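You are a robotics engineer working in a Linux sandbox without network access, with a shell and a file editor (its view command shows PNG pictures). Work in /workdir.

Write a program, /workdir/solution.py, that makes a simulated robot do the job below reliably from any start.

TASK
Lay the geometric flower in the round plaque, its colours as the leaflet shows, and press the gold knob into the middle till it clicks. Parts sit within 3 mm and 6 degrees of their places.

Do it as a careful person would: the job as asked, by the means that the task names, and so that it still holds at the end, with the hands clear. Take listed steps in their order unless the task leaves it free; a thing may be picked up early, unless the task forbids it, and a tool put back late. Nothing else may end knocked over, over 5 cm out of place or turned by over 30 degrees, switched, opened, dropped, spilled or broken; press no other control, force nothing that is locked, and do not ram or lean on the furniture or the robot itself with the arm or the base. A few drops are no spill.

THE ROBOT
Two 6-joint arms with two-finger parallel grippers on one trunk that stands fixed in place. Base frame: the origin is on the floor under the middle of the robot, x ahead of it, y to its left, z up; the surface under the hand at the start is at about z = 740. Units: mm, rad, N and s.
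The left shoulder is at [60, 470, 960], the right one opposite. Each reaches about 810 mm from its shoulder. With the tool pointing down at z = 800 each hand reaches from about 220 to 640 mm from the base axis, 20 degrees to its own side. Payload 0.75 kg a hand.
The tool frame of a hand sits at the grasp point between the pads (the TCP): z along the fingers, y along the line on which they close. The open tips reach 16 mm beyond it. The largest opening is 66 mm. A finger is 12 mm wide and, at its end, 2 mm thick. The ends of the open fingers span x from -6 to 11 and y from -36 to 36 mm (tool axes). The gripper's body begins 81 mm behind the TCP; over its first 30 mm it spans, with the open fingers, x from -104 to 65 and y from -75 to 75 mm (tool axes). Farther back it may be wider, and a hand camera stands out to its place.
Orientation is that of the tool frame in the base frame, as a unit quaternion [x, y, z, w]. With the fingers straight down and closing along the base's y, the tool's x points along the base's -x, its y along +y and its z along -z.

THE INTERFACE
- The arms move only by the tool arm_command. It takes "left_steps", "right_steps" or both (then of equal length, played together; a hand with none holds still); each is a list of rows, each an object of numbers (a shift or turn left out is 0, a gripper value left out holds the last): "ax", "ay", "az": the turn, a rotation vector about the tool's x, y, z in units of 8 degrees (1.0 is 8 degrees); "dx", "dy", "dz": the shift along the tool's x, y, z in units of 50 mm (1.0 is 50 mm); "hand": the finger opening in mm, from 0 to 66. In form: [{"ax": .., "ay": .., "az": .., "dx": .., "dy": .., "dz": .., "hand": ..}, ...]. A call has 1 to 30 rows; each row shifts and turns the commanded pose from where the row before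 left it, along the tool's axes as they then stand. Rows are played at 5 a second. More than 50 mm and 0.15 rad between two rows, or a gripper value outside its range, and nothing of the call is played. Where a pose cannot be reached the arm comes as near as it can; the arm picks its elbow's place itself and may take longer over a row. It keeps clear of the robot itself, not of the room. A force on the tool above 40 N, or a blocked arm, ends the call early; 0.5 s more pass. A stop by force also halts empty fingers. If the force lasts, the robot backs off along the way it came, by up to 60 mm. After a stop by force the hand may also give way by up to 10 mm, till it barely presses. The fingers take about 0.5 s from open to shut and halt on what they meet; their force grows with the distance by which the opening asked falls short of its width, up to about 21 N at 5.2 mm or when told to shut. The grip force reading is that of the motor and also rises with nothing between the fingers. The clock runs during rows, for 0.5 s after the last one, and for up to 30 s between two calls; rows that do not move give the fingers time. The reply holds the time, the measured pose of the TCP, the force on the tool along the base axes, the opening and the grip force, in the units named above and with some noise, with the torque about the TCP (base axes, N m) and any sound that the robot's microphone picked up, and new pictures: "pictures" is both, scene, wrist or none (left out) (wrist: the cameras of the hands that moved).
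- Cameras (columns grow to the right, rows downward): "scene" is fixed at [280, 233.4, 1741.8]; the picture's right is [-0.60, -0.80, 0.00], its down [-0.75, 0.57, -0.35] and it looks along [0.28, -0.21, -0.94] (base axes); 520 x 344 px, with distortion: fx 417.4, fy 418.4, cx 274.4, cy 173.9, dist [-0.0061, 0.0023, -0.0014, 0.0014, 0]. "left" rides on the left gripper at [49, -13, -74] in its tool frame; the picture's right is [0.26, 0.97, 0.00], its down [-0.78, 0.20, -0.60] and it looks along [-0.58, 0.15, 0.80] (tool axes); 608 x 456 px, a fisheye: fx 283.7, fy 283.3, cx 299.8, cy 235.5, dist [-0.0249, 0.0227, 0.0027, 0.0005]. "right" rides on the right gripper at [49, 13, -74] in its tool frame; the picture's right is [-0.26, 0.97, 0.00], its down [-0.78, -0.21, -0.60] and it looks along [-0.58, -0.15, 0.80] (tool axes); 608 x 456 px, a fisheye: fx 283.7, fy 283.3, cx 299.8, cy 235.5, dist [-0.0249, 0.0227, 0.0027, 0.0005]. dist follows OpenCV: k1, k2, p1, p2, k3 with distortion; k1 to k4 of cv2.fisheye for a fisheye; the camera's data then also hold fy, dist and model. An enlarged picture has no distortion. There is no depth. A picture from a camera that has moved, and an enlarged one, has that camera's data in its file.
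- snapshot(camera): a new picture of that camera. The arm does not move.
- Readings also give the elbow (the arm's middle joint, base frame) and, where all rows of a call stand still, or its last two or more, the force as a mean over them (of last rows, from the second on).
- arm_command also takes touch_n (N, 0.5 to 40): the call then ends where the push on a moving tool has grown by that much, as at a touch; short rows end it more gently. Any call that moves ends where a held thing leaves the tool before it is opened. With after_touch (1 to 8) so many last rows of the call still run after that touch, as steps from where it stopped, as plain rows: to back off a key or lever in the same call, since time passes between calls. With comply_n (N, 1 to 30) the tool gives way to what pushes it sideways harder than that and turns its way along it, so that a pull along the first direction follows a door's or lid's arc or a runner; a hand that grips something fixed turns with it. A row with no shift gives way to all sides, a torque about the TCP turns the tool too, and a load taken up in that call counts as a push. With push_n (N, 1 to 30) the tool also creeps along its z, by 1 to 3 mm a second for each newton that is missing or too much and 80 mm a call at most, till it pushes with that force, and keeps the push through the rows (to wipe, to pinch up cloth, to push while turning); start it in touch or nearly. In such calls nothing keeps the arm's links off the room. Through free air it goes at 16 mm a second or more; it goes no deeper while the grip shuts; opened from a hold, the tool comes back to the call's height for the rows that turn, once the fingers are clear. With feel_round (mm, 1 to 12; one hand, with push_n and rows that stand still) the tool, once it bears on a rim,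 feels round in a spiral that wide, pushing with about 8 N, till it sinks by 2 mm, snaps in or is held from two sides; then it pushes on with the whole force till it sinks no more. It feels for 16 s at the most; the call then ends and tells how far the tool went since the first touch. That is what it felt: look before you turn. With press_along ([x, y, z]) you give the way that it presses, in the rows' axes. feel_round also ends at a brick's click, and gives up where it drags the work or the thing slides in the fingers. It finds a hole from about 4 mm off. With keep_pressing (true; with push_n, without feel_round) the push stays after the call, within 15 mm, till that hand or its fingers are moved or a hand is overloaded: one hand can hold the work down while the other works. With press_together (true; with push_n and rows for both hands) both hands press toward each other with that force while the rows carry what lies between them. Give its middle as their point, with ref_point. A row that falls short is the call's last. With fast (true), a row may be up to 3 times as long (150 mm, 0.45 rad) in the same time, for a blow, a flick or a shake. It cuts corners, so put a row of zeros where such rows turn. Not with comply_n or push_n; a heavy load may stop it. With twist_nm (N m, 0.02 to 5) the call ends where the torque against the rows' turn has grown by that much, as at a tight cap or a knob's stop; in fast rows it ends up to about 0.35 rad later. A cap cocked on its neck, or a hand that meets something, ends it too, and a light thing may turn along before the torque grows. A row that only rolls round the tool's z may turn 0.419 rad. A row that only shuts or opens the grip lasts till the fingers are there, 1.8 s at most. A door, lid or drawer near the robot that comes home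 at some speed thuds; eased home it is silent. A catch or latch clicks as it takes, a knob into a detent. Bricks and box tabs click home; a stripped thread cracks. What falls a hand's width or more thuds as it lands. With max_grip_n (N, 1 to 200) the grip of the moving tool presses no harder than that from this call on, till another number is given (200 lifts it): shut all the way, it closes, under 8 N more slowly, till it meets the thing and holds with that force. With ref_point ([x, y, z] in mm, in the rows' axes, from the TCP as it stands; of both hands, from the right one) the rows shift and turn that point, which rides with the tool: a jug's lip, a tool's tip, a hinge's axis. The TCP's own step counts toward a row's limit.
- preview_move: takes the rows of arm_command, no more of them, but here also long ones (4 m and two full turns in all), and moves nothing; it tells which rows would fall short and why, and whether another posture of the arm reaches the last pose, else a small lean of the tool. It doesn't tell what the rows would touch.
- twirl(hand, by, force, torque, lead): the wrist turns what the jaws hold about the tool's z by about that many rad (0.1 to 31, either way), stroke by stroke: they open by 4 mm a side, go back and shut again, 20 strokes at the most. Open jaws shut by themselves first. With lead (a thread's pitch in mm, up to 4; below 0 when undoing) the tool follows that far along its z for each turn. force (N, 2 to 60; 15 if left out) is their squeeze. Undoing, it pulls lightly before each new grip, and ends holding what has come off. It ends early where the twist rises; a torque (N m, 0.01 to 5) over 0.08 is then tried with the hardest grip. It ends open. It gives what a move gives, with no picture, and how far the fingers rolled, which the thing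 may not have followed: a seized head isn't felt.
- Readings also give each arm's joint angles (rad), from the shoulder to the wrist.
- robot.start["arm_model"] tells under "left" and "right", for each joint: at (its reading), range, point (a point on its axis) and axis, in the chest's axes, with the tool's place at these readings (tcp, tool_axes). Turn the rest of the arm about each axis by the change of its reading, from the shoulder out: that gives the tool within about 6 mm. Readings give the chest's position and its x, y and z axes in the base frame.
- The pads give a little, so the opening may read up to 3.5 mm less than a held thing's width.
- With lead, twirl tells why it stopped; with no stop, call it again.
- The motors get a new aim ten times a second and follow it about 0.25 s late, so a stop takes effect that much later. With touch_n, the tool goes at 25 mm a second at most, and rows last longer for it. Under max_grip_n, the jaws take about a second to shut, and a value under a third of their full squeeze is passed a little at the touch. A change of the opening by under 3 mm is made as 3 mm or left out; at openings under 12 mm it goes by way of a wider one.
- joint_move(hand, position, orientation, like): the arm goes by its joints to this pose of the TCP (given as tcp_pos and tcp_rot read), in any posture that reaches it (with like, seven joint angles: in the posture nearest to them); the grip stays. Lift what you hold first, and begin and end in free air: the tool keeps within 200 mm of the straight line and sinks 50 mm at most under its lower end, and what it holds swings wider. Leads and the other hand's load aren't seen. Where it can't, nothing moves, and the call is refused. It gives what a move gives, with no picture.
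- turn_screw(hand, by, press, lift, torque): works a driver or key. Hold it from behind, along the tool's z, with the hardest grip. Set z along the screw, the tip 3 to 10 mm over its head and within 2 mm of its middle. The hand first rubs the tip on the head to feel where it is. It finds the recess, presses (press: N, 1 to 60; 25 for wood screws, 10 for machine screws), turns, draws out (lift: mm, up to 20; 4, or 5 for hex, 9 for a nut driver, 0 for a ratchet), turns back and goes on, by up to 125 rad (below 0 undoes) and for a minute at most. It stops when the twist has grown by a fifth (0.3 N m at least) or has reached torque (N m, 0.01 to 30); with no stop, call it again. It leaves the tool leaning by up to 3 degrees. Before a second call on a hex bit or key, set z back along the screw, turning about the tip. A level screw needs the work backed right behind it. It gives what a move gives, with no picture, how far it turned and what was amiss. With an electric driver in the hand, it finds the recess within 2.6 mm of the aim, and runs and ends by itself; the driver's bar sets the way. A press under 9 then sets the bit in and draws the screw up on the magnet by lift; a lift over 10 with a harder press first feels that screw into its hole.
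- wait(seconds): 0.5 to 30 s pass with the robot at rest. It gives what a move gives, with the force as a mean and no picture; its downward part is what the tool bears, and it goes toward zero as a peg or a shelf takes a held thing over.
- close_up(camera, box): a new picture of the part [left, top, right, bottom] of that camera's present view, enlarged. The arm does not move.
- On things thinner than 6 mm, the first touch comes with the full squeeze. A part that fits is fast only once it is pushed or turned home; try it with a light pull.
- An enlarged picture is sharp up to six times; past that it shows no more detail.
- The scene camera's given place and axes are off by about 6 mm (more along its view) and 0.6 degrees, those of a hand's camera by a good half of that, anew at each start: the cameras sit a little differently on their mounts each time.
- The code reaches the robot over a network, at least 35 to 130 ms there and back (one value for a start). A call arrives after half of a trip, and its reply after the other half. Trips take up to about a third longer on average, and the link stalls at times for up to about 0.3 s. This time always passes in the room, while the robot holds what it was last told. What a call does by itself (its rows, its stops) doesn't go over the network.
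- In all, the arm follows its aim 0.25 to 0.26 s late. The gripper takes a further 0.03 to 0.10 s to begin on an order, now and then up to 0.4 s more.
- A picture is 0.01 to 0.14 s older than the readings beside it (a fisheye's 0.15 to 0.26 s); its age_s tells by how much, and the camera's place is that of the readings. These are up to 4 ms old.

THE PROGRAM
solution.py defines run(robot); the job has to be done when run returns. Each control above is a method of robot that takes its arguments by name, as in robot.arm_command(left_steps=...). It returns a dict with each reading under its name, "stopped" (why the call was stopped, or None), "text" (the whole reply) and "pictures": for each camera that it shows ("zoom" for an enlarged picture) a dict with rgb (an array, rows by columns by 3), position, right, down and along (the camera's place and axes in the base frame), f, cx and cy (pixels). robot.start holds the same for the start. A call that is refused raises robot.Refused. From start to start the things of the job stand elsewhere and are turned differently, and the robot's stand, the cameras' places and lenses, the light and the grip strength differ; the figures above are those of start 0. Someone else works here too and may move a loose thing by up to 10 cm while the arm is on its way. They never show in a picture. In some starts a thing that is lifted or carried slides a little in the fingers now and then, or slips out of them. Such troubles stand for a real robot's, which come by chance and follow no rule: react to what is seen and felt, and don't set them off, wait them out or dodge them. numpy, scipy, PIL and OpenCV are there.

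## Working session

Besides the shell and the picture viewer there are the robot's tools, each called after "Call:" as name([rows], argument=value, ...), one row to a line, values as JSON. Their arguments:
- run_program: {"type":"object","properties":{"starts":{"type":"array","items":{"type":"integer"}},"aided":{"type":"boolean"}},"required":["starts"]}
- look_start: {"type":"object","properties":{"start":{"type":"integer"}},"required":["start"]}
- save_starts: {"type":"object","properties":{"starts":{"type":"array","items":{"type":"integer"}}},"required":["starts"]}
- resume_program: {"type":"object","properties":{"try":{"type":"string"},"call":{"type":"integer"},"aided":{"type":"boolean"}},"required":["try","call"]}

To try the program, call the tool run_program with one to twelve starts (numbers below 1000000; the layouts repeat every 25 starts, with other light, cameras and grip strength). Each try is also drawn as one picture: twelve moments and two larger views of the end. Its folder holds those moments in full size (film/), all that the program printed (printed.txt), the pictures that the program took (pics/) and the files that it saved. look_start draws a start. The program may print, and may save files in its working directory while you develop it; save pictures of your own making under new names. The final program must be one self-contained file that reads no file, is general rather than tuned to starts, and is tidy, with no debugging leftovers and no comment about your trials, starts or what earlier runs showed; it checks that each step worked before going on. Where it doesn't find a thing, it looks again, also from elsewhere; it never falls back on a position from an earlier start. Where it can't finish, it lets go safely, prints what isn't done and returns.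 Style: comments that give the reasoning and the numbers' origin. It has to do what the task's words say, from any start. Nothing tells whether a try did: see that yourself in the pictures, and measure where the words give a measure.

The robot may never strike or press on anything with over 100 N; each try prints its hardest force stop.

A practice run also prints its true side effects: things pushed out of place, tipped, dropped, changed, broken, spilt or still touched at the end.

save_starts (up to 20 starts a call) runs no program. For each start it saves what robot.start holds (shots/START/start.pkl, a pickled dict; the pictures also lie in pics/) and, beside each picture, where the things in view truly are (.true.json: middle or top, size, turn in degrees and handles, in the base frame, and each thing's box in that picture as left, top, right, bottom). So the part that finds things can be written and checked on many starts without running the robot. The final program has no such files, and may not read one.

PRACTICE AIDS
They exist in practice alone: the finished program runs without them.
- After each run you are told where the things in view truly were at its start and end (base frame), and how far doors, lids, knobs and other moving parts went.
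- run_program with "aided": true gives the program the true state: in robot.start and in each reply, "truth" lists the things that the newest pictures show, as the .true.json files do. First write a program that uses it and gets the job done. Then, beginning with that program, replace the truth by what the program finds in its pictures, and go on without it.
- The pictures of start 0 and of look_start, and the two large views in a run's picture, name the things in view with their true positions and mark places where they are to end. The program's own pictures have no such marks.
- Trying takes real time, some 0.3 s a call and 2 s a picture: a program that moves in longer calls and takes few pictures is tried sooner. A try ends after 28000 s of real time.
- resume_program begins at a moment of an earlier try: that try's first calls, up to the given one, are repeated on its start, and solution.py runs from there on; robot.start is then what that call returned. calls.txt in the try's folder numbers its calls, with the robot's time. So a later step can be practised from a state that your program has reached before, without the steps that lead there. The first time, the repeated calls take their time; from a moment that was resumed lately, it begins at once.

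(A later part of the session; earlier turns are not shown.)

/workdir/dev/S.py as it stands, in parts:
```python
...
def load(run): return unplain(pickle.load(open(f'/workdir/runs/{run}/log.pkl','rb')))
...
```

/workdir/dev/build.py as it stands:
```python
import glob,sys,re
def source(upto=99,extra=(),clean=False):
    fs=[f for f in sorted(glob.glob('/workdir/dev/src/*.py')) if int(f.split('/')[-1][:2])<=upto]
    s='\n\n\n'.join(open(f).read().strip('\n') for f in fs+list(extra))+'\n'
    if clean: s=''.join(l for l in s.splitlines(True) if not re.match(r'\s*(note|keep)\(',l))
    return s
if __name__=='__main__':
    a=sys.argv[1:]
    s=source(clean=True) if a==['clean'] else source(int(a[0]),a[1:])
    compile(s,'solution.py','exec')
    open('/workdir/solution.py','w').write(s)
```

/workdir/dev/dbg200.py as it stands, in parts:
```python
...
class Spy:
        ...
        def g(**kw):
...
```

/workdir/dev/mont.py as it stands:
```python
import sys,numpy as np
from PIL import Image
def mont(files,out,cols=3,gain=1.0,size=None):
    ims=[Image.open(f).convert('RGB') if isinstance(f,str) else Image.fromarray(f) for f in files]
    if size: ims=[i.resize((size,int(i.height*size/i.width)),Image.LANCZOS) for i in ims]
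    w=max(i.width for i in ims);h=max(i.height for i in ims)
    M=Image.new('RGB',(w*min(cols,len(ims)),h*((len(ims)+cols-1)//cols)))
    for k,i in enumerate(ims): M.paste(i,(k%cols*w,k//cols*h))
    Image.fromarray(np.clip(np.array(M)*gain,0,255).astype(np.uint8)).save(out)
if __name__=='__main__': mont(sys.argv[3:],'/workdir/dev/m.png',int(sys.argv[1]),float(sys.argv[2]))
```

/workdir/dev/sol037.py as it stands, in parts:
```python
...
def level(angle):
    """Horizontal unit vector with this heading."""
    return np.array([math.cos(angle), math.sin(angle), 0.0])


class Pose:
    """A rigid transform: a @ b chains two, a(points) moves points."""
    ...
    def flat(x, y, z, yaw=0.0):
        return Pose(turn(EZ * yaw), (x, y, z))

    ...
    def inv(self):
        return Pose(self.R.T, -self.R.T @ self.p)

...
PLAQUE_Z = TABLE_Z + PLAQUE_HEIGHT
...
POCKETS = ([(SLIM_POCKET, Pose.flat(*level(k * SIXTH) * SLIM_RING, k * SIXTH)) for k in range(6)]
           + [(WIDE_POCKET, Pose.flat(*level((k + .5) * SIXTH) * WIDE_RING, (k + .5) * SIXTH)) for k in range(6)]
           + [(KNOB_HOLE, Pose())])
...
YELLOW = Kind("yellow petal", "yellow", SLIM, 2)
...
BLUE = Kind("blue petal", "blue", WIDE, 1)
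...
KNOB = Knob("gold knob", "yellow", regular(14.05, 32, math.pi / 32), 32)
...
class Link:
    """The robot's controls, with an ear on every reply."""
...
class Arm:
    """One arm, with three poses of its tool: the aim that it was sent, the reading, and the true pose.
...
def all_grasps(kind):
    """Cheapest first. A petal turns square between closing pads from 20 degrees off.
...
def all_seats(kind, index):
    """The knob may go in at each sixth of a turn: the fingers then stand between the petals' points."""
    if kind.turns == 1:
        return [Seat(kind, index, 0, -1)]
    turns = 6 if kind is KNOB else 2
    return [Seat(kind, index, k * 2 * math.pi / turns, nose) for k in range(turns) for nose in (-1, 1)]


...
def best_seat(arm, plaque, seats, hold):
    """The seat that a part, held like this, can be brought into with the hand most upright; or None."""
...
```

Call:
run_program(starts=[41])

```text
start 41: the program crashed; ended at 316 s after 201 calls; force stops 0; side effects: petal is still touched; picture: runs/038_start41/film.png
truly, at the start (base frame, mm): round plaque middle [543.0, -48.0, 751.0], turned -88.0 degrees; yellow petal middle [387.0, 326.0, 748.0], turned 123.0 degrees; teal petal middle [478.0, 205.0, 754.0], turned -5.0 degrees; yellow petal middle [481.0, 310.0, 753.0], turned 170.0 degrees; teal petal middle [478.0, 141.0, 754.0], turned 3.0 degrees; yellow petal middle [577.0, 152.0, 754.0], turned -26.0 degrees; teal petal middle [564.0, 205.0, 754.0], turned 4.0 degrees; blue petal middle [512.0, -284.0, 754.0], turned 88.0 degrees; green petal middle [673.0, -272.0, 753.0], turned -179.0 degrees; blue petal middle [460.0, -254.0, 754.0], turned -86.0 degrees; green petal middle [421.0, -370.0, 753.0], turned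 -25.0 degrees; blue petal middle [543.0, -356.0, 754.0], turned -20.0 degrees; green petal middle [675.0, -407.0, 752.0], turned 120.0 degrees; gold knob middle [659.0, 213.0, 756.0], turned 108.0 degrees; wide petal board middle [548.0, -315.0, 743.0], turned -90.0 degrees; slim petal board middle [548.0, 205.0, 743.0], turned -90.0 degrees
truly, at the end (base frame, mm): round plaque middle [360.0, -37.0, 751.0], turned -87.0 degrees; yellow petal middle [362.0, -88.0, 765.0], turned -87.0 degrees; teal petal middle [478.0, 205.0, 754.0], turned -5.0 degrees; yellow petal middle [314.0, -14.0, 765.0], turned 154.0 degrees; teal petal middle [478.0, 141.0, 754.0], turned 3.0 degrees; yellow petal middle [374.0, 225.0, 749.0], turned -33.0 degrees; teal petal middle [564.0, 205.0, 754.0], turned 4.0 degrees; blue petal middle [512.0, -284.0, 754.0], turned 88.0 degrees; green petal middle [673.0, -272.0, 753.0], turned -179.0 degrees; blue petal middle [460.0, -254.0, 754.0], turned -86.0 degrees; green petal middle [421.0, -370.0, 753.0], turned -25.0 degrees; blue petal middle [543.0, -356.0, 754.0], turned -20.0 degrees; green petal middle [675.0, -407.0, 752.0], turned 120.0 degrees; gold knob middle [659.0, 213.0, 756.0], turned 108.0 degrees; slim petal board middle [548.0, 205.0, 743.0], turned -90.0 degrees
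calls 201 t 316.1
Traceback (most recent call last):
  File "solution.py", line 2143, in run
    try: _run(Spy(robot))
         ~~~~^^^^^^^^^^^^
  File "solution.py", line 2098, in run
    stage(table)
    ~~~~~^^^^^^^
  File "solution.py", line 2073, in make_flower
    persist(table, 45, lay_next, PETALS)
    ~~~~~~~^^^^^^^^^^^^^^^^^^^^^^^^^^^^^
  File "solution.py", line 2018, in persist
    if step(table, *arguments):
       ~~~~^^^^^^^^^^^^^^^^^^^
  File "solution.py", line 2062, in lay_next
    lay(table, kind)
    ~~~^^^^^^^^^^^^^
  File "solution.py", line 1957, in lay
    pick(table, arm, kind, pose, grasp)
    ~~~~^^^^^^^^^^^^^^^^^^^^^^^^^^^^^^^
  File "solution.py", line 1721, in pick
    table.lift(arm)
    ~~~~~~~~~~^^^^^
  File "solution.py", line 1388, in lift
    arm.steer(raised(arm.pose, CARRY_Z), step=12)
    ~~~~~~~~~^^^^^^^^^^^^^^^^^^^^^^^^^^^^^^^^^^^^
  File "solution.py", line 914, in steer
    play({self: aims}, grip, rest=3)
    ~~~~^^^^^^^^^^^^^^^^^^^^^^^^^^^^
  File "solution.py", line 959, in play
    reply = link.call("arm_command", **{arm.side + "_steps": rows[arm][k:k + 30] for arm in moves})
  File "solution.py", line 711, in call
    reply = getattr(self.robot, control)(**arguments)
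  File "solution.py", line 2121, in g
    if s.n > BUDGET: raise Budget()
                     ^^^^^^^^^^^^^^
<run_path>.Budget
```

```bash
cd /workdir; cp dev/sol037.py solution.py; grep -n "dq\|DRAW\|scene plaque\|PLAN\|PUT\|TROUBLE\|seated\|leaflet\|find" runs/038_start41/notes.txt | cut -c1-190 | grep -v "dq.*res \[[^,]*\(, [^,]*\)\{0,5\}\]$"; python3 - <<'E'
import pickle
s=pickle.load(open('/workdir/shots/16/start.pkl','rb'))
m=s['arm_model']; print(s['chest position'], m['left']['point'][1], m['right']['point'][1])
E
ls shots | tr '\n' ' '
```

```text
2:6 scene plaque 768 [537.3, -40.8, 781.9] [0.3, 0.0, -27.6]
3:11 leaflet 0.89 35.0 [-74.5, -182.5] [1.51, -1.29, 1.63, -1.23, 1.73, -1.25]
4:11 leaflet 0.89 35.0 [-74.5, -182.5] [2.0, 1.32, 1.92, 1.32, 1.96, 1.27]
19:26 left dq [1.09, -0.33, 0.04, -1.7, 1.26, -2.91] shift [5.7, 18.8, -3.1] cam [-0.16, -0.04, -0.0] [-3.4, -0.0, -3.8] res [0.5, 0.7, 1.0, 1.0, 1.1, 0.8, 0.6]
25:32 left dq [1.13, -0.36, 0.09, -1.7, 1.24, -2.87] shift [5.4, 18.4, -5.7] cam [-0.16, -0.04, -0.0] [-3.4, 0.0, -6.4] res [0.5, 0.7, 0.9, 1.0, 1.1, 0.5, 0.8]
26:35 scene plaque 771 [549.8, -25.2, 762.0] [0.0, -0.0, 32.4]
40:50 right dq [-0.17, -0.23, 0.04, 2.42, -1.03, -1.48] shift [7.8, 17.9, -3.6] cam [-0.42, -0.21, -0.0] [1.2, -0.7, 0.2] res [1.3, 0.8, 0.8, 0.5, 0.8, 1.3, 0.5]
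47:57 right dq [-0.21, -0.25, 0.03, 2.42, -1.01, -1.52] shift [7.5, 18.2, -1.6] cam [-0.42, -0.21, -0.0] [1.2, -0.7, 2.4] res [1.3, 0.8, 0.9, 1.0, 0.8, 1.3, 0.5]
48:60 scene plaque 774 [549.7, -25.3, 762.2] [0.0, -0.0, 32.4]
49:62 scene plaque 774 [549.7, -25.3, 762.2] [0.0, -0.0, 32.4]
50:66 DRAW [549.8, -25.2, 762.0] 32.4 goal [368.8, -15.0, 762.0] 32.4
65:93 scene plaque 436 [368.0, -14.6, 761.1] [0.0, -0.1, 33.0]
66:97 DRAW [367.6, -15.2, 762.0] 33.0 goal [368.8, -15.0, 762.0] 32.4
68:100 find yellow petal [391.2, 347.1, 737.7] [-0.0, -0.0, 122.9] 0.97
69:100 PLAN yellow petal pocket 4 direct True lengthwise False [0.0, -0.28] cost 0.2 opening 41.0
71:103 find yellow petal [390.1, 347.1, 738.4] [0.8, 1.6, 123.7] 0.97
88:124 seated yellow petal [-0.5, 0.2, -0.8] -1.4 0.95 aside 0.6
89:124 DRAW [367.4, -16.8, 762.0] 33.0 goal [368.8, -15.0, 762.0] 32.4
91:126 find yellow petal [480.0, 331.8, 754.2] [0.0, 0.0, 170.3] 0.58
93:126 find yellow petal [480.0, 331.8, 754.2] [0.0, 0.0, 170.2] 0.58
95:126 find yellow petal [480.0, 331.8, 754.2] [0.0, 0.0, 170.3] 0.58
97:126 find yellow petal [480.0, 331.8, 754.2] [0.0, 0.0, 170.2] 0.58
98:126 PLAN yellow petal pocket 2 direct True lengthwise False [3.14, 0.0] cost 0.5 opening 41.0
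100:129 find yellow petal [485.8, 328.7, 742.5] [22.5, 7.1, 169.7] 0.91
102:129 find yellow petal [485.8, 328.7, 742.4] [22.6, 7.2, 169.7] 0.91
104:129 find yellow petal [485.8, 328.7, 742.5] [22.6, 7.2, 169.7] 0.91
106:129 find yellow petal [485.8, 328.7, 742.4] [22.6, 7.2, 169.7] 0.91
122:148 seated yellow petal [-0.2, -0.5, 0.5] -0.5 0.92 aside 0.3
123:148 DRAW [367.0, -16.1, 762.0] 33.0 goal [368.8, -15.0, 762.0] 32.4
125:150 find yellow petal [584.0, 173.7, 744.6] [3.0, -1.3, 152.7] 0.83
127:150 find yellow petal [583.5, 174.4, 745.7] [-0.0, -0.0, 153.0] 0.77
129:150 find yellow petal [583.9, 173.7, 744.7] [2.9, -1.4, 152.7] 0.83
131:150 find yellow petal [583.5, 174.4, 745.7] [-0.0, -0.0, 153.0] 0.77
132:150 PLAN yellow petal pocket 0 direct False lengthwise False [3.14, 0.21] cost 3.1 opening 41.0
134:153 find yellow petal [583.6, 174.4, 745.0] [-0.0, -0.0, 153.2] 0.88
137:157 PUT DOWN [380.0, 245.0, 740.0]
138:163 DRAW [367.0, -16.1, 762.0] 33.0 goal [368.8, -15.0, 762.0] 32.4
140:165 find yellow petal [379.5, 244.9, 738.9] [0.0, 0.0, 147.4] 0.97
141:165 PLAN yellow petal pocket 0 direct False lengthwise False [3.14, 0.0] cost 3.0 opening 41.0
143:168 find yellow petal [379.4, 245.0, 738.4] [0.0, 0.0, 147.3] 0.98
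146:172 PUT DOWN [380.0, 245.0, 740.0]
147:178 DRAW [367.0, -16.1, 762.0] 33.0 goal [368.8, -15.0, 762.0] 32.4
149:180 find yellow petal [379.7, 245.8, 738.9] [0.0, 0.0, 147.4] 0.98
150:180 PLAN yellow petal pocket 0 direct False lengthwise False [3.14, 0.0] cost 3.0 opening 41.0
152:183 find yellow petal [379.7, 245.7, 738.6] [0.0, 0.0, 147.5] 0.98
155:187 PUT DOWN [380.0, 245.0, 740.0]
156:193 DRAW [367.0, -16.1, 762.0] 33.0 goal [368.8, -15.0, 762.0] 32.4
158:195 find yellow petal [379.2, 245.4, 738.6] [0.0, 0.0, 147.1] 0.94
159:195 PLAN yellow petal pocket 0 direct False lengthwise False [3.14, 0.0] cost 3.0 opening 41.0
161:198 find yellow petal [379.3, 245.5, 738.5] [0.0, 0.0, 147.0] 0.98
[0.1, 0.0, 960.0] [60.0, 470.0, 0.0] [60.0, -470.0, 0.0]
0 1 10 11 12 13 14 15 16 17 18 19 2 3 4 5 6 7 8 9 
```

Call:
save_starts(starts=[41,37])

```text
shots/41: start.pkl, pics/000_scene.true.json, pics/000_right.true.json, pics/000_left.true.json
shots/37: start.pkl, pics/000_scene.true.json, pics/000_right.true.json, pics/000_left.true.json
```

```bash
cd /workdir/dev; cat > w1.py <<'E'
from S import *
class R: pass
def arms_of(n):
    r=R(); r.start=pickle.load(open(f'/workdir/shots/{n}/start.pkl','rb')); r.Refused=Exception
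    L=Link(r); return Arm(L,'left'),Arm(L,'right')
if __name__=='__main__':
    l,r=arms_of(41)
    print(l.shoulder,l.upper,l.fore,l.hand,l.lowest_elbow)
    print(pickle.load(open('/workdir/shots/41/start.pkl','rb'))['pictures']['scene']['position'])
    # largest distance from the shoulder at which a pocket can be served, by its angle to the bearing
    for kind,idx in ((YELLOW,0),(BLUE,6),(KNOB,12)):
        holds={g.key:g.hold for g in all_grasps(kind) if not g.lengthwise and abs(g.key[1])<0.6}
        if kind is KNOB: holds={k:h for k,h in holds.items()}
        out=[]
        for a in range(0,181,15):
            best=0
            for d in range(540,760,4):
                b=-0.95
                P=Pose.flat(*(l.shoulder+d*level(b))[:2],PLAQUE_Z,b+math.radians(a))@POCKETS[idx][1].inv()
                if any(best_seat(l,P,all_seats(kind,idx),h) for h in holds.values()): best=d
                else: break
            out.append(f'{a}:{best}')
        print(kind.name,*out)
E
python3 w1.py; python3 - <<'E'
import pickle,glob,numpy as np
for f in sorted(glob.glob('/workdir/shots/*/start.pkl'),key=lambda f:int(f.split('/')[-2])):
    s=pickle.load(open(f,'rb')); print(f.split('/')[-2],np.round(s['pictures']['scene']['position']).tolist(), end='; ')
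E
```

```text
[ 60.  470.  960.2] 305.85324912447805 299.97081524708364 199.72415978043315 0.15302411138219563
[ -267.8 -1046.8  2065.1]
yellow petal 0:700 15:692 30:680 45:660 60:632 75:604 90:584 105:604 120:632 135:660 150:680 165:692 180:700
blue petal 0:700 15:692 30:680 45:660 60:632 75:604 90:584 105:600 120:624 135:648 150:664 165:676 180:680
gold knob 0:700 15:692 30:680 45:692 60:700 75:692 90:680 105:692 120:700 135:692 150:680 165:692 180:700
0 [280.0, 233.0, 1742.0]; 1 [214.0, 345.0, 1907.0]; 2 [169.0, 291.0, 2132.0]; 3 [246.0, -723.0, 1394.0]; 4 [286.0, -117.0, 1812.0]; 5 [140.0, 107.0, 2096.0]; 6 [130.0, 14.0, 2086.0]; 7 [320.0, 226.0, 1762.0]; 8 [378.0, -664.0, 1660.0]; 9 [156.0, -300.0, 2094.0]; 10 [162.0, 34.0, 2105.0]; 11 [236.0, -172.0, 1759.0]; 12 [312.0, 108.0, 1759.0]; 13 [235.0, 128.0, 1792.0]; 14 [282.0, -208.0, 1751.0]; 15 [125.0, -118.0, 2084.0]; 16 [246.0, 70.0, 1829.0]; 17 [313.0, -242.0, 1707.0]; 18 [233.0, -103.0, 1771.0]; 19 [287.0, -239.0, 1726.0]; 37 [244.0, -205.0, 1726.0]; 41 [-268.0, -1047.0, 2065.0]; 
```

```bash
cd /workdir; awk '$4!="arm_command"{printf "%s:%d:%s ", $1,$2,substr($4,1,1)}' runs/037_start37/calls.txt | cut -c1-2600; echo; ls runs/037_start37/pics | grep scene.png | tr '\n' ' '; ls runs/037_start37/film | tr '\n' ' '
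```

```text
5:7:s 6:7:c 7:8:s 8:8:c 9:8:c 10:8:c 11:9:c 14:13:s 16:16:s 18:22:s 20:27:s 22:32:s 24:36:s 26:39:s 31:47:s 34:52:s 35:52:c 38:57:s 40:59:s 42:65:s 44:70:s 46:75:s 48:79:s 50:83:s 55:90:s 58:95:s 59:95:c 60:95:s 61:95:c 62:95:s 63:96:c 64:96:c 65:96:c 71:111:s 75:116:s 92:146:s 93:146:c 94:147:s 95:147:c 96:147:c 97:147:c 100:152:s 103:157:s 109:168:c 110:168:s 113:171:c 114:171:s 124:187:s 126:191:s 129:195:s 135:205:c 136:205:s 138:207:c 139:207:s 152:228:s 154:231:s 157:239:s 163:252:c 164:252:s 166:254:c 167:255:s 176:270:s 178:274:s 181:279:s 187:288:c 188:288:s 190:290:c 191:290:s 203:310:s 205:314:s 208:318:s 214:331:c 215:331:s 217:333:c 218:333:s 228:349:s 230:352:s 233:357:s 240:369:c 241:369:s 243:371:c 244:371:s 255:389:s 259:397:s 262:401:s 268:411:c 269:411:s 272:414:c 273:415:s 284:433:s 286:437:s 289:443:s 295:456:c 296:456:s 299:459:c 300:460:s 312:479:s 314:482:s 317:487:s 329:512:s 332:519:s 339:537:c 340:538:s 343:541:c 344:541:s 353:556:s 355:560:s 358:564:s 364:576:c 365:576:s 367:578:c 368:578:s 377:594:s 379:598:s 382:606:s 388:616:c 389:616:s 391:618:c 392:618:s 403:637:s 405:640:s 408:646:s 415:657:c 416:657:s 418:659:c 419:659:s 429:676:s 432:680:s 433:680:c 434:681:s 435:681:c 436:681:c 437:681:c 440:687:s 444:693:s 450:704:c 451:704:s 453:706:c 454:706:s 463:719:c 464:719:s 466:721:c 467:722:s 475:733:c 476:734:s 478:736:c 479:736:s 493:760:s 496:765:s 502:775:c 503:776:s 506:779:c 507:779:s 523:807:s 524:808:c 525:808:s 526:808:c 527:808:c 528:809:c 531:813:s 534:819:s 540:830:c 541:831:s 544:834:c 545:834:s 560:861:s 561:861:c 562:861:s 563:861:c 564:861:c 565:862:c 568:866:s 571:871:s 577:883:c 578:883:s 580:885:c 581:885:s 590:900:s 592:904:s 600:918:s 601:918:c 602:918:s 603:918:c 604:918:c 605:919:c 606:919:s 607:919:c 608:920:s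 609:920:c 610:920:c 611:920:c 617:932:s 621:938:s 651:986:s 652:987:c 653:987:s 654:987:c 655:987:c 656:988:c 

000_scene.png 006_scene.png 008_scene.png 042_scene.png 073_scene.png 075_scene.png 077_scene.png 114_scene.png 116_scene.png 482_scene.png 484_scene.png 576_scene.png 578_scene.png 614_scene.png 616_scene.png 655_scene.png 657_scene.png 661_scene.png 663_scene.png 707_scene.png 709_scene.png 00_0s.png 01_60s.png 02_95s.png 03_164s.png 04_314s.png 05_433s.png 06_598s.png 07_681s.png 08_852s.png 09_920s.png 10_970s.png 11_988s.png 
```

Call:
save_starts(starts=[100,101,102,103,104,105,106,107,108,109,110,111,112,113,114,115,116,117,118,119])

```text
shots/100: start.pkl, pics/000_scene.true.json, pics/000_right.true.json, pics/000_left.true.json
shots/101: start.pkl, pics/000_scene.true.json, pics/000_right.true.json, pics/000_left.true.json
shots/102: start.pkl, pics/000_scene.true.json, pics/000_right.true.json, pics/000_left.true.json
shots/103: start.pkl, pics/000_scene.true.json, pics/000_right.true.json, pics/000_left.true.json
shots/104: start.pkl, pics/000_scene.true.json, pics/000_right.true.json, pics/000_left.true.json
shots/105: start.pkl, pics/000_scene.true.json, pics/000_right.true.json, pics/000_left.true.json
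shots/106: start.pkl, pics/000_scene.true.json, pics/000_right.true.json, pics/000_left.true.json
shots/107: start.pkl, pics/000_scene.true.json, pics/000_right.true.json, pics/000_left.true.json
shots/108: start.pkl, pics/000_scene.true.json, pics/000_right.true.json, pics/000_left.true.json
shots/109: start.pkl, pics/000_scene.true.json, pics/000_right.true.json, pics/000_left.true.json
shots/110: start.pkl, pics/000_scene.true.json, pics/000_right.true.json, pics/000_left.true.json
shots/111: start.pkl, pics/000_scene.true.json, pics/000_right.true.json, pics/000_left.true.json
shots/112: start.pkl, pics/000_scene.true.json, pics/000_right.true.json, pics/000_left.true.json
shots/113: start.pkl, pics/000_scene.true.json, pics/000_right.true.json, pics/000_left.true.json
shots/114: start.pkl, pics/000_scene.true.json, pics/000_right.true.json, pics/000_left.true.json
shots/115: start.pkl, pics/000_scene.true.json, pics/000_right.true.json, pics/000_left.true.json
shots/116: start.pkl, pics/000_scene.true.json, pics/000_right.true.json, pics/000_left.true.json
shots/117: start.pkl, pics/000_scene.true.json, pics/000_right.true.json, pics/000_left.true.json
shots/118: start.pkl, pics/000_scene.true.json, pics/000_right.true.json, pics/000_left.true.json
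shots/119: start.pkl, pics/000_scene.true.json, pics/000_right.true.json, pics/000_left.true.json
```

```bash
cd /workdir/dev; python3 - <<'E'
import pickle,glob,numpy as np
print([(n,np.round(pickle.load(open(f'/workdir/shots/{n}/start.pkl','rb'))['pictures']['scene']['position']).astype(int).tolist()) for n in range(100,120)])
E
ls ../runs/037_start37/pics | grep png | sed 's/.png//' | awk -F_ '$1>488 && $1<655' | tr '\n' ' '; echo; awk '$1>=506 && $1<=523 || $1>=544 && $1<=560 {printf "%s:%s ",$1,$2}' ../runs/037_start37/calls.txt
python3 - <<'E'
from mont import mont
import glob
fs=sorted(f for f in glob.glob('/workdir/runs/037_start37/pics/*.png') if 488<int(f.split('/')[-1][:3])<655)
hand=[f for i,f in enumerate(fs) if 'zoom' in f and i+1<len(fs) and ('left' in fs[i+1] or 'right' in fs[i+1]) and int(fs[i+1].split('/')[-1][:3])==int(f.split('/')[-1][:3])+1]
print([f[-12:] for f in hand]); mont(hand,'m.png',4,1.4,300)
E
```

```text
[(100, [112, 250, 2244]), (101, [318, 246, 1718]), (102, [300, -156, 1779]), (103, [133, 28, 2106]), (104, [253, -249, 1784]), (105, [277, -92, 1782]), (106, [191, -726, 1439]), (107, [-105, -763, 2237]), (108, [158, 73, 1937]), (109, [115, 97, 2248]), (110, [91, 693, 1865]), (111, [109, -22, 1868]), (112, [46, -717, 1116]), (113, [130, -904, 2046]), (114, [300, 306, 1762]), (115, [304, 455, 1624]), (116, [122, 178, 2146]), (117, [277, -211, 1706]), (118, [134, 302, 2080]), (119, [278, 136, 1736])]
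490_left 494_left 500_zoom 501_left 503_zoom 504_left 514_zoom 515_left 517_zoom 518_left 526_zoom 527_left 529_zoom 530_left 545_left 548_left 554_zoom 555_left 558_zoom 559_left 576_scene 577_zoom 578_scene 579_zoom 580_zoom 581_zoom 584_left 587_left 593_zoom 594_left 597_zoom 598_left 614_scene 615_zoom 616_scene 617_zoom 618_zoom 619_zoom 622_left 625_left 631_zoom 632_left 634_zoom 635_left 644_left 646_left 
506:779.4 507:779.8 508:781.2 509:782.6 510:784.1 511:785.9 512:787.6 513:789.6 514:790.4 515:792.1 516:794.9 517:797.3 518:799.0 519:800.4 520:801.5 521:803.7 522:807.6 523:807.7 544:834.1 545:834.5 546:836.1 547:837.7 548:839.0 549:840.6 550:842.1 551:842.9 552:844.8 553:847.6 554:850.2 555:852.0 556:853.3 557:855.1 558:857.4 559:861.0 560:861.0 ['500_zoom.png', '503_zoom.png', '514_zoom.png', '517_zoom.png', '526_zoom.png', '529_zoom.png', '554_zoom.png', '558_zoom.png', '593_zoom.png', '597_zoom.png', '631_zoom.png', '634_zoom.png']
```

View /workdir/dev/m.png

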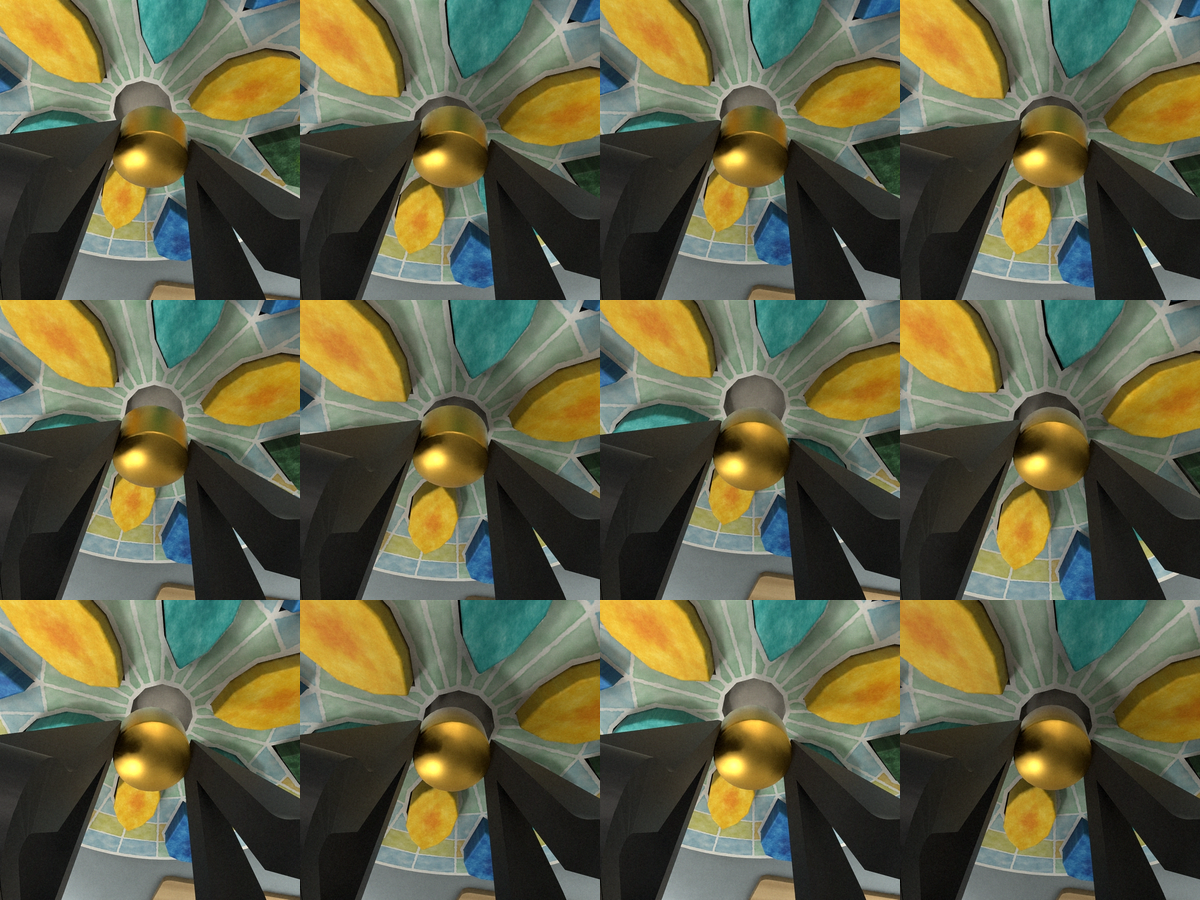

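```bash
cd /workdir/dev; cat ed.py; sed -n 125,147p src/70_job.py; echo ......; sed -n 136,166p src/80_lay.py; echo ......; sed -n 216,310p src/80_lay.py
```

```text
def sub(f, a, b):
    p='/workdir/dev/src/'+f; s=open(p).read(); assert s.count(a)==1,(f,s.count(a),a); open(p,'w').write(s.replace(a,b))
                    self.park(arm)
                if self.scene.white is None:
                    self.scene.white = grout_white(self.scene.look(), flattened(seen))
                return flattened(seen), picture
        raise Trouble("the plaque is not in sight")

    def survey(self):
        """Fold the arms away, find the plaque and the loose parts, and check the laid ones."""
        self.plaque, picture = self.find_plaque()
        self.seated = {k for k in self.seated
                       if self.clicked and self.pattern[k] is KNOB or lies_in(picture, self.pattern[k], self.pocket(k))}
        self.wood, self.loose = self.scene.wood(self.plaque), []
        self.add_loose(self.scene.parts(), self.scene.whole.pose.p)
        self.stale = False

    def add_loose(self, parts, eye):
        """Note parts that were spotted as if on a board. On the plaque they are 15 mm higher, so nearer to the eye."""
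        for kind, pose in parts:
            view = eye - pose(EZ * kind.height / 2)
            higher = pose.shifted(view * 15 / view[2])
            if apart(higher.p, self.plaque.p) < PLAQUE_RADIUS:
                pose = higher
            known = self.is_laid(pose) or any(apart(pose.p, other.p) < SAME_PLACE for _, other in self.loose)
......
SPINS = sorted(np.arange(-6, 7) * 0.5, key=abs)


def free_spots(table, arm):
    """Bare places on the table near an arm: first those well off the plaque, which may have been moved."""
    spots = [np.array([x, y * arm.sign, TABLE_Z]) for x in range(280, 420, 25) for y in range(170, 440, 25)]
    # A part reaches 37 mm from its middle, and the open fingers as far.
    spots = [spot for spot in spots
             if apart(spot, table.plaque.p) > PLAQUE_RADIUS + 60 and apart(spot, arm.shoulder) > 310
             and np.linalg.norm(table.wood - spot[:2], axis=1).min(initial=99) > 40
             and all(apart(spot, pose.p) > 75 for _, pose in table.loose)]
    return sorted(spots, key=lambda spot: (apart(spot, table.plaque.p) < PLAQUE_RADIUS + 130, apart(spot, arm.pose.p)))


def put_down(table, arm):
    """Lay the held part where the arm can take it with an upright hand, or else where it lay."""
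    load, arm.load = arm.load, None
    hold, yaw = load.pose.inv(), (arm.pose @ load.pose).yaw - arm.bearing(arm.pose.p)
    # A part that lay tilted may have to be let go so, on its edge, for the hand's body to clear the table.
    tilted = Pose(turn(-EZ * load.origin.yaw) @ load.origin.R, EZ * load.origin.tilt * load.kind.width / 2)
    places = (Pose.flat(*spot, yaw + spin + arm.bearing(spot)) @ tilt
              for tilt in (Pose(), tilted) for spot in free_spots(table, arm) for spin in SPINS)
    place = next((p for p in places if body_is_clear(p @ hold, TABLE_Z + 6) and arm.reaches(p @ hold, 0.1)
                  and body_keeps_off(p @ hold, table.plaque, table.loose)), load.origin)
    note('PUT DOWN', f1(place.p))
    table.travel(arm, place @ hold)
    arm.steer((place @ hold).shifted(EZ * 8))
    arm.steer(place @ hold, force=-2 * EZ, step=4)
    table.let_go(arm)
    table.loose.append((load.kind, place))

......
    table.stale = True


def check_seat(table, arm, kind, seat):
    """Look at a laid part slantwise and across its length, as that shows an end left on the rim."""
    place = table.plaque @ seat.place
    bearing = arm.bearing(place.p)
    yaw = bearing + wrap(place.yaw + math.pi / 2 - bearing, math.pi)
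    table.travel(arm, arm.tips_at(place.p - 45 * level(yaw) + EZ * (CARRY_Z - PLAQUE_Z), yaw, 0.03), 66)
    picture = arm.look()
    place = table.see_plaque(picture) @ seat.place
    # With one side on the hole's rim, the knob leans by 12 degrees or more.
    askew = kind.round and (place.inv() @ measure_part(picture, kind.sunk, place)[0]).tilt > 0.12
    if askew or not lies_in(picture, kind, place):
        raise Trouble(f"a {kind.name} does not lie in its pocket")


def choose_part(table, kind):
    """Take a loose part off the list, and name its arm: one on the plaque first, else the nearest."""
    def misses(pose):
        return sum(apart(pose.p, place) < SAME_PLACE for place in table.missed)

    def candidates():
        return [pose for other, pose in table.loose if other is kind]

    if all(misses(pose) > 1 for pose in candidates()):
        for picture in table.lookouts():
            spotted = spot_parts(picture, kind.colour, WORK_X, picture.pose.p[1] + np.array([-260, 260]), BOARD_Z)
            table.add_loose([(other, pose) for other, pose, _ in spotted], picture.pose.p)
            if any(misses(pose) <= 1 for pose in candidates()):
                break
    if not candidates():
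        raise Trouble(f"no loose {kind.name} is in sight and within reach")
    rough = min(candidates(), key=lambda pose: (misses(pose), -table.support(pose.p), table.distance(pose.p)))
    table.loose = [(other, pose) for other, pose in table.loose if pose is not rough]
    return table.nearest_arm(rough.p), rough


def plan_grasp(table, arm, kind, pose):
    """The grasp for a part, and the seat that it leads into; no seat if the part has to be laid down nearer first."""
    plans = []
    # The far pockets leave least choice of grasp, so they get the near parts, which leave most.
    pockets = sorted(table.open_pockets(kind), key=lambda k: -apart(table.pocket(k).p, arm.shoulder))
    for rank, index in enumerate(pockets):
        seats = all_seats(kind, index)
        grasp, direct, cost = choose_grasp(arm, kind, pose, table.known_parts(), table.plaque, seats)
        covered = any(apart(other.p, table.pocket(index).p) < 35 for _, other in table.loose)
        plans.append((cost + 0.5 * rank + 9 * covered, grasp, direct, seats))
    cost, grasp, direct, seats = min(plans, key=lambda plan: plan[0])
    if grasp is None:
        raise Trouble(f"a {kind.name} lies out of reach")
    note('PLAN', kind.name, 'pocket', seats[0].index, 'direct', direct, 'lengthwise', grasp.lengthwise, f2(grasp.key), 'cost', f1(cost), 'opening', f1(grasp.opening))
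    return grasp, best_seat(arm, table.plaque, seats, grasp.hold) if direct else None


def lay(table, kind):
    """Bring one loose part of a kind into one of its pockets, or else to a place where it can be held better."""
    arm, rough = choose_part(table, kind)
    table.missed.append(rough.p)  # till it is in the hand; after a trouble, another part is then tried first
    pictures = []
    # The part is looked for from 70 mm above, or as near to that as the arm gets, and if need be from the side too.
    bearing = arm.bearing(rough.p)
    above = rough.p + EZ * 70 - level(bearing) * max(0, apart(rough.p, arm.shoulder) - 705)
    for aside in (0, 1.3 * arm.sign):
        table.travel(table.use(arm), arm.reaching(above, bearing + aside, 0.03), 66)
        pictures.append(arm.look())
        pose = table.find(pictures[-1], kind, rough, 70)
        if pose:
            break
    else:
        take_askew(table, arm, kind, rough, pictures)
        lay_flat(table, arm)
        return
    # If what was found is a neighbour, the part that was looked for takes its place on the list.
    table.loose = [(other, rough if other is kind and apart(place.p, pose.p) < SAME_PLACE else place)
                   for other, place in table.loose]
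    grasp, seat = plan_grasp(table, arm, kind, pose)
    pick(table, arm, kind, pose, grasp)
    table.missed.pop()
    if kind is KNOB:
        table.clicks_before_knob = table.link.clicks
    if not (seat and any(insert(table, arm, seat) for _ in range(3))):
        put_down(table, arm)
        return
    table.let_go(arm)
    if not (kind is KNOB and table.clicked):
        check_seat(table, arm, kind, seat)
    table.seated.add(seat.index)


KNOB_TOP = PART_HEIGHT + Knob.DOME - POCKET_DEPTH


def press_knob(table):
    """Press on the seated knob with closed fingertips, harder and harder, till it clicks. True if it has."""
```

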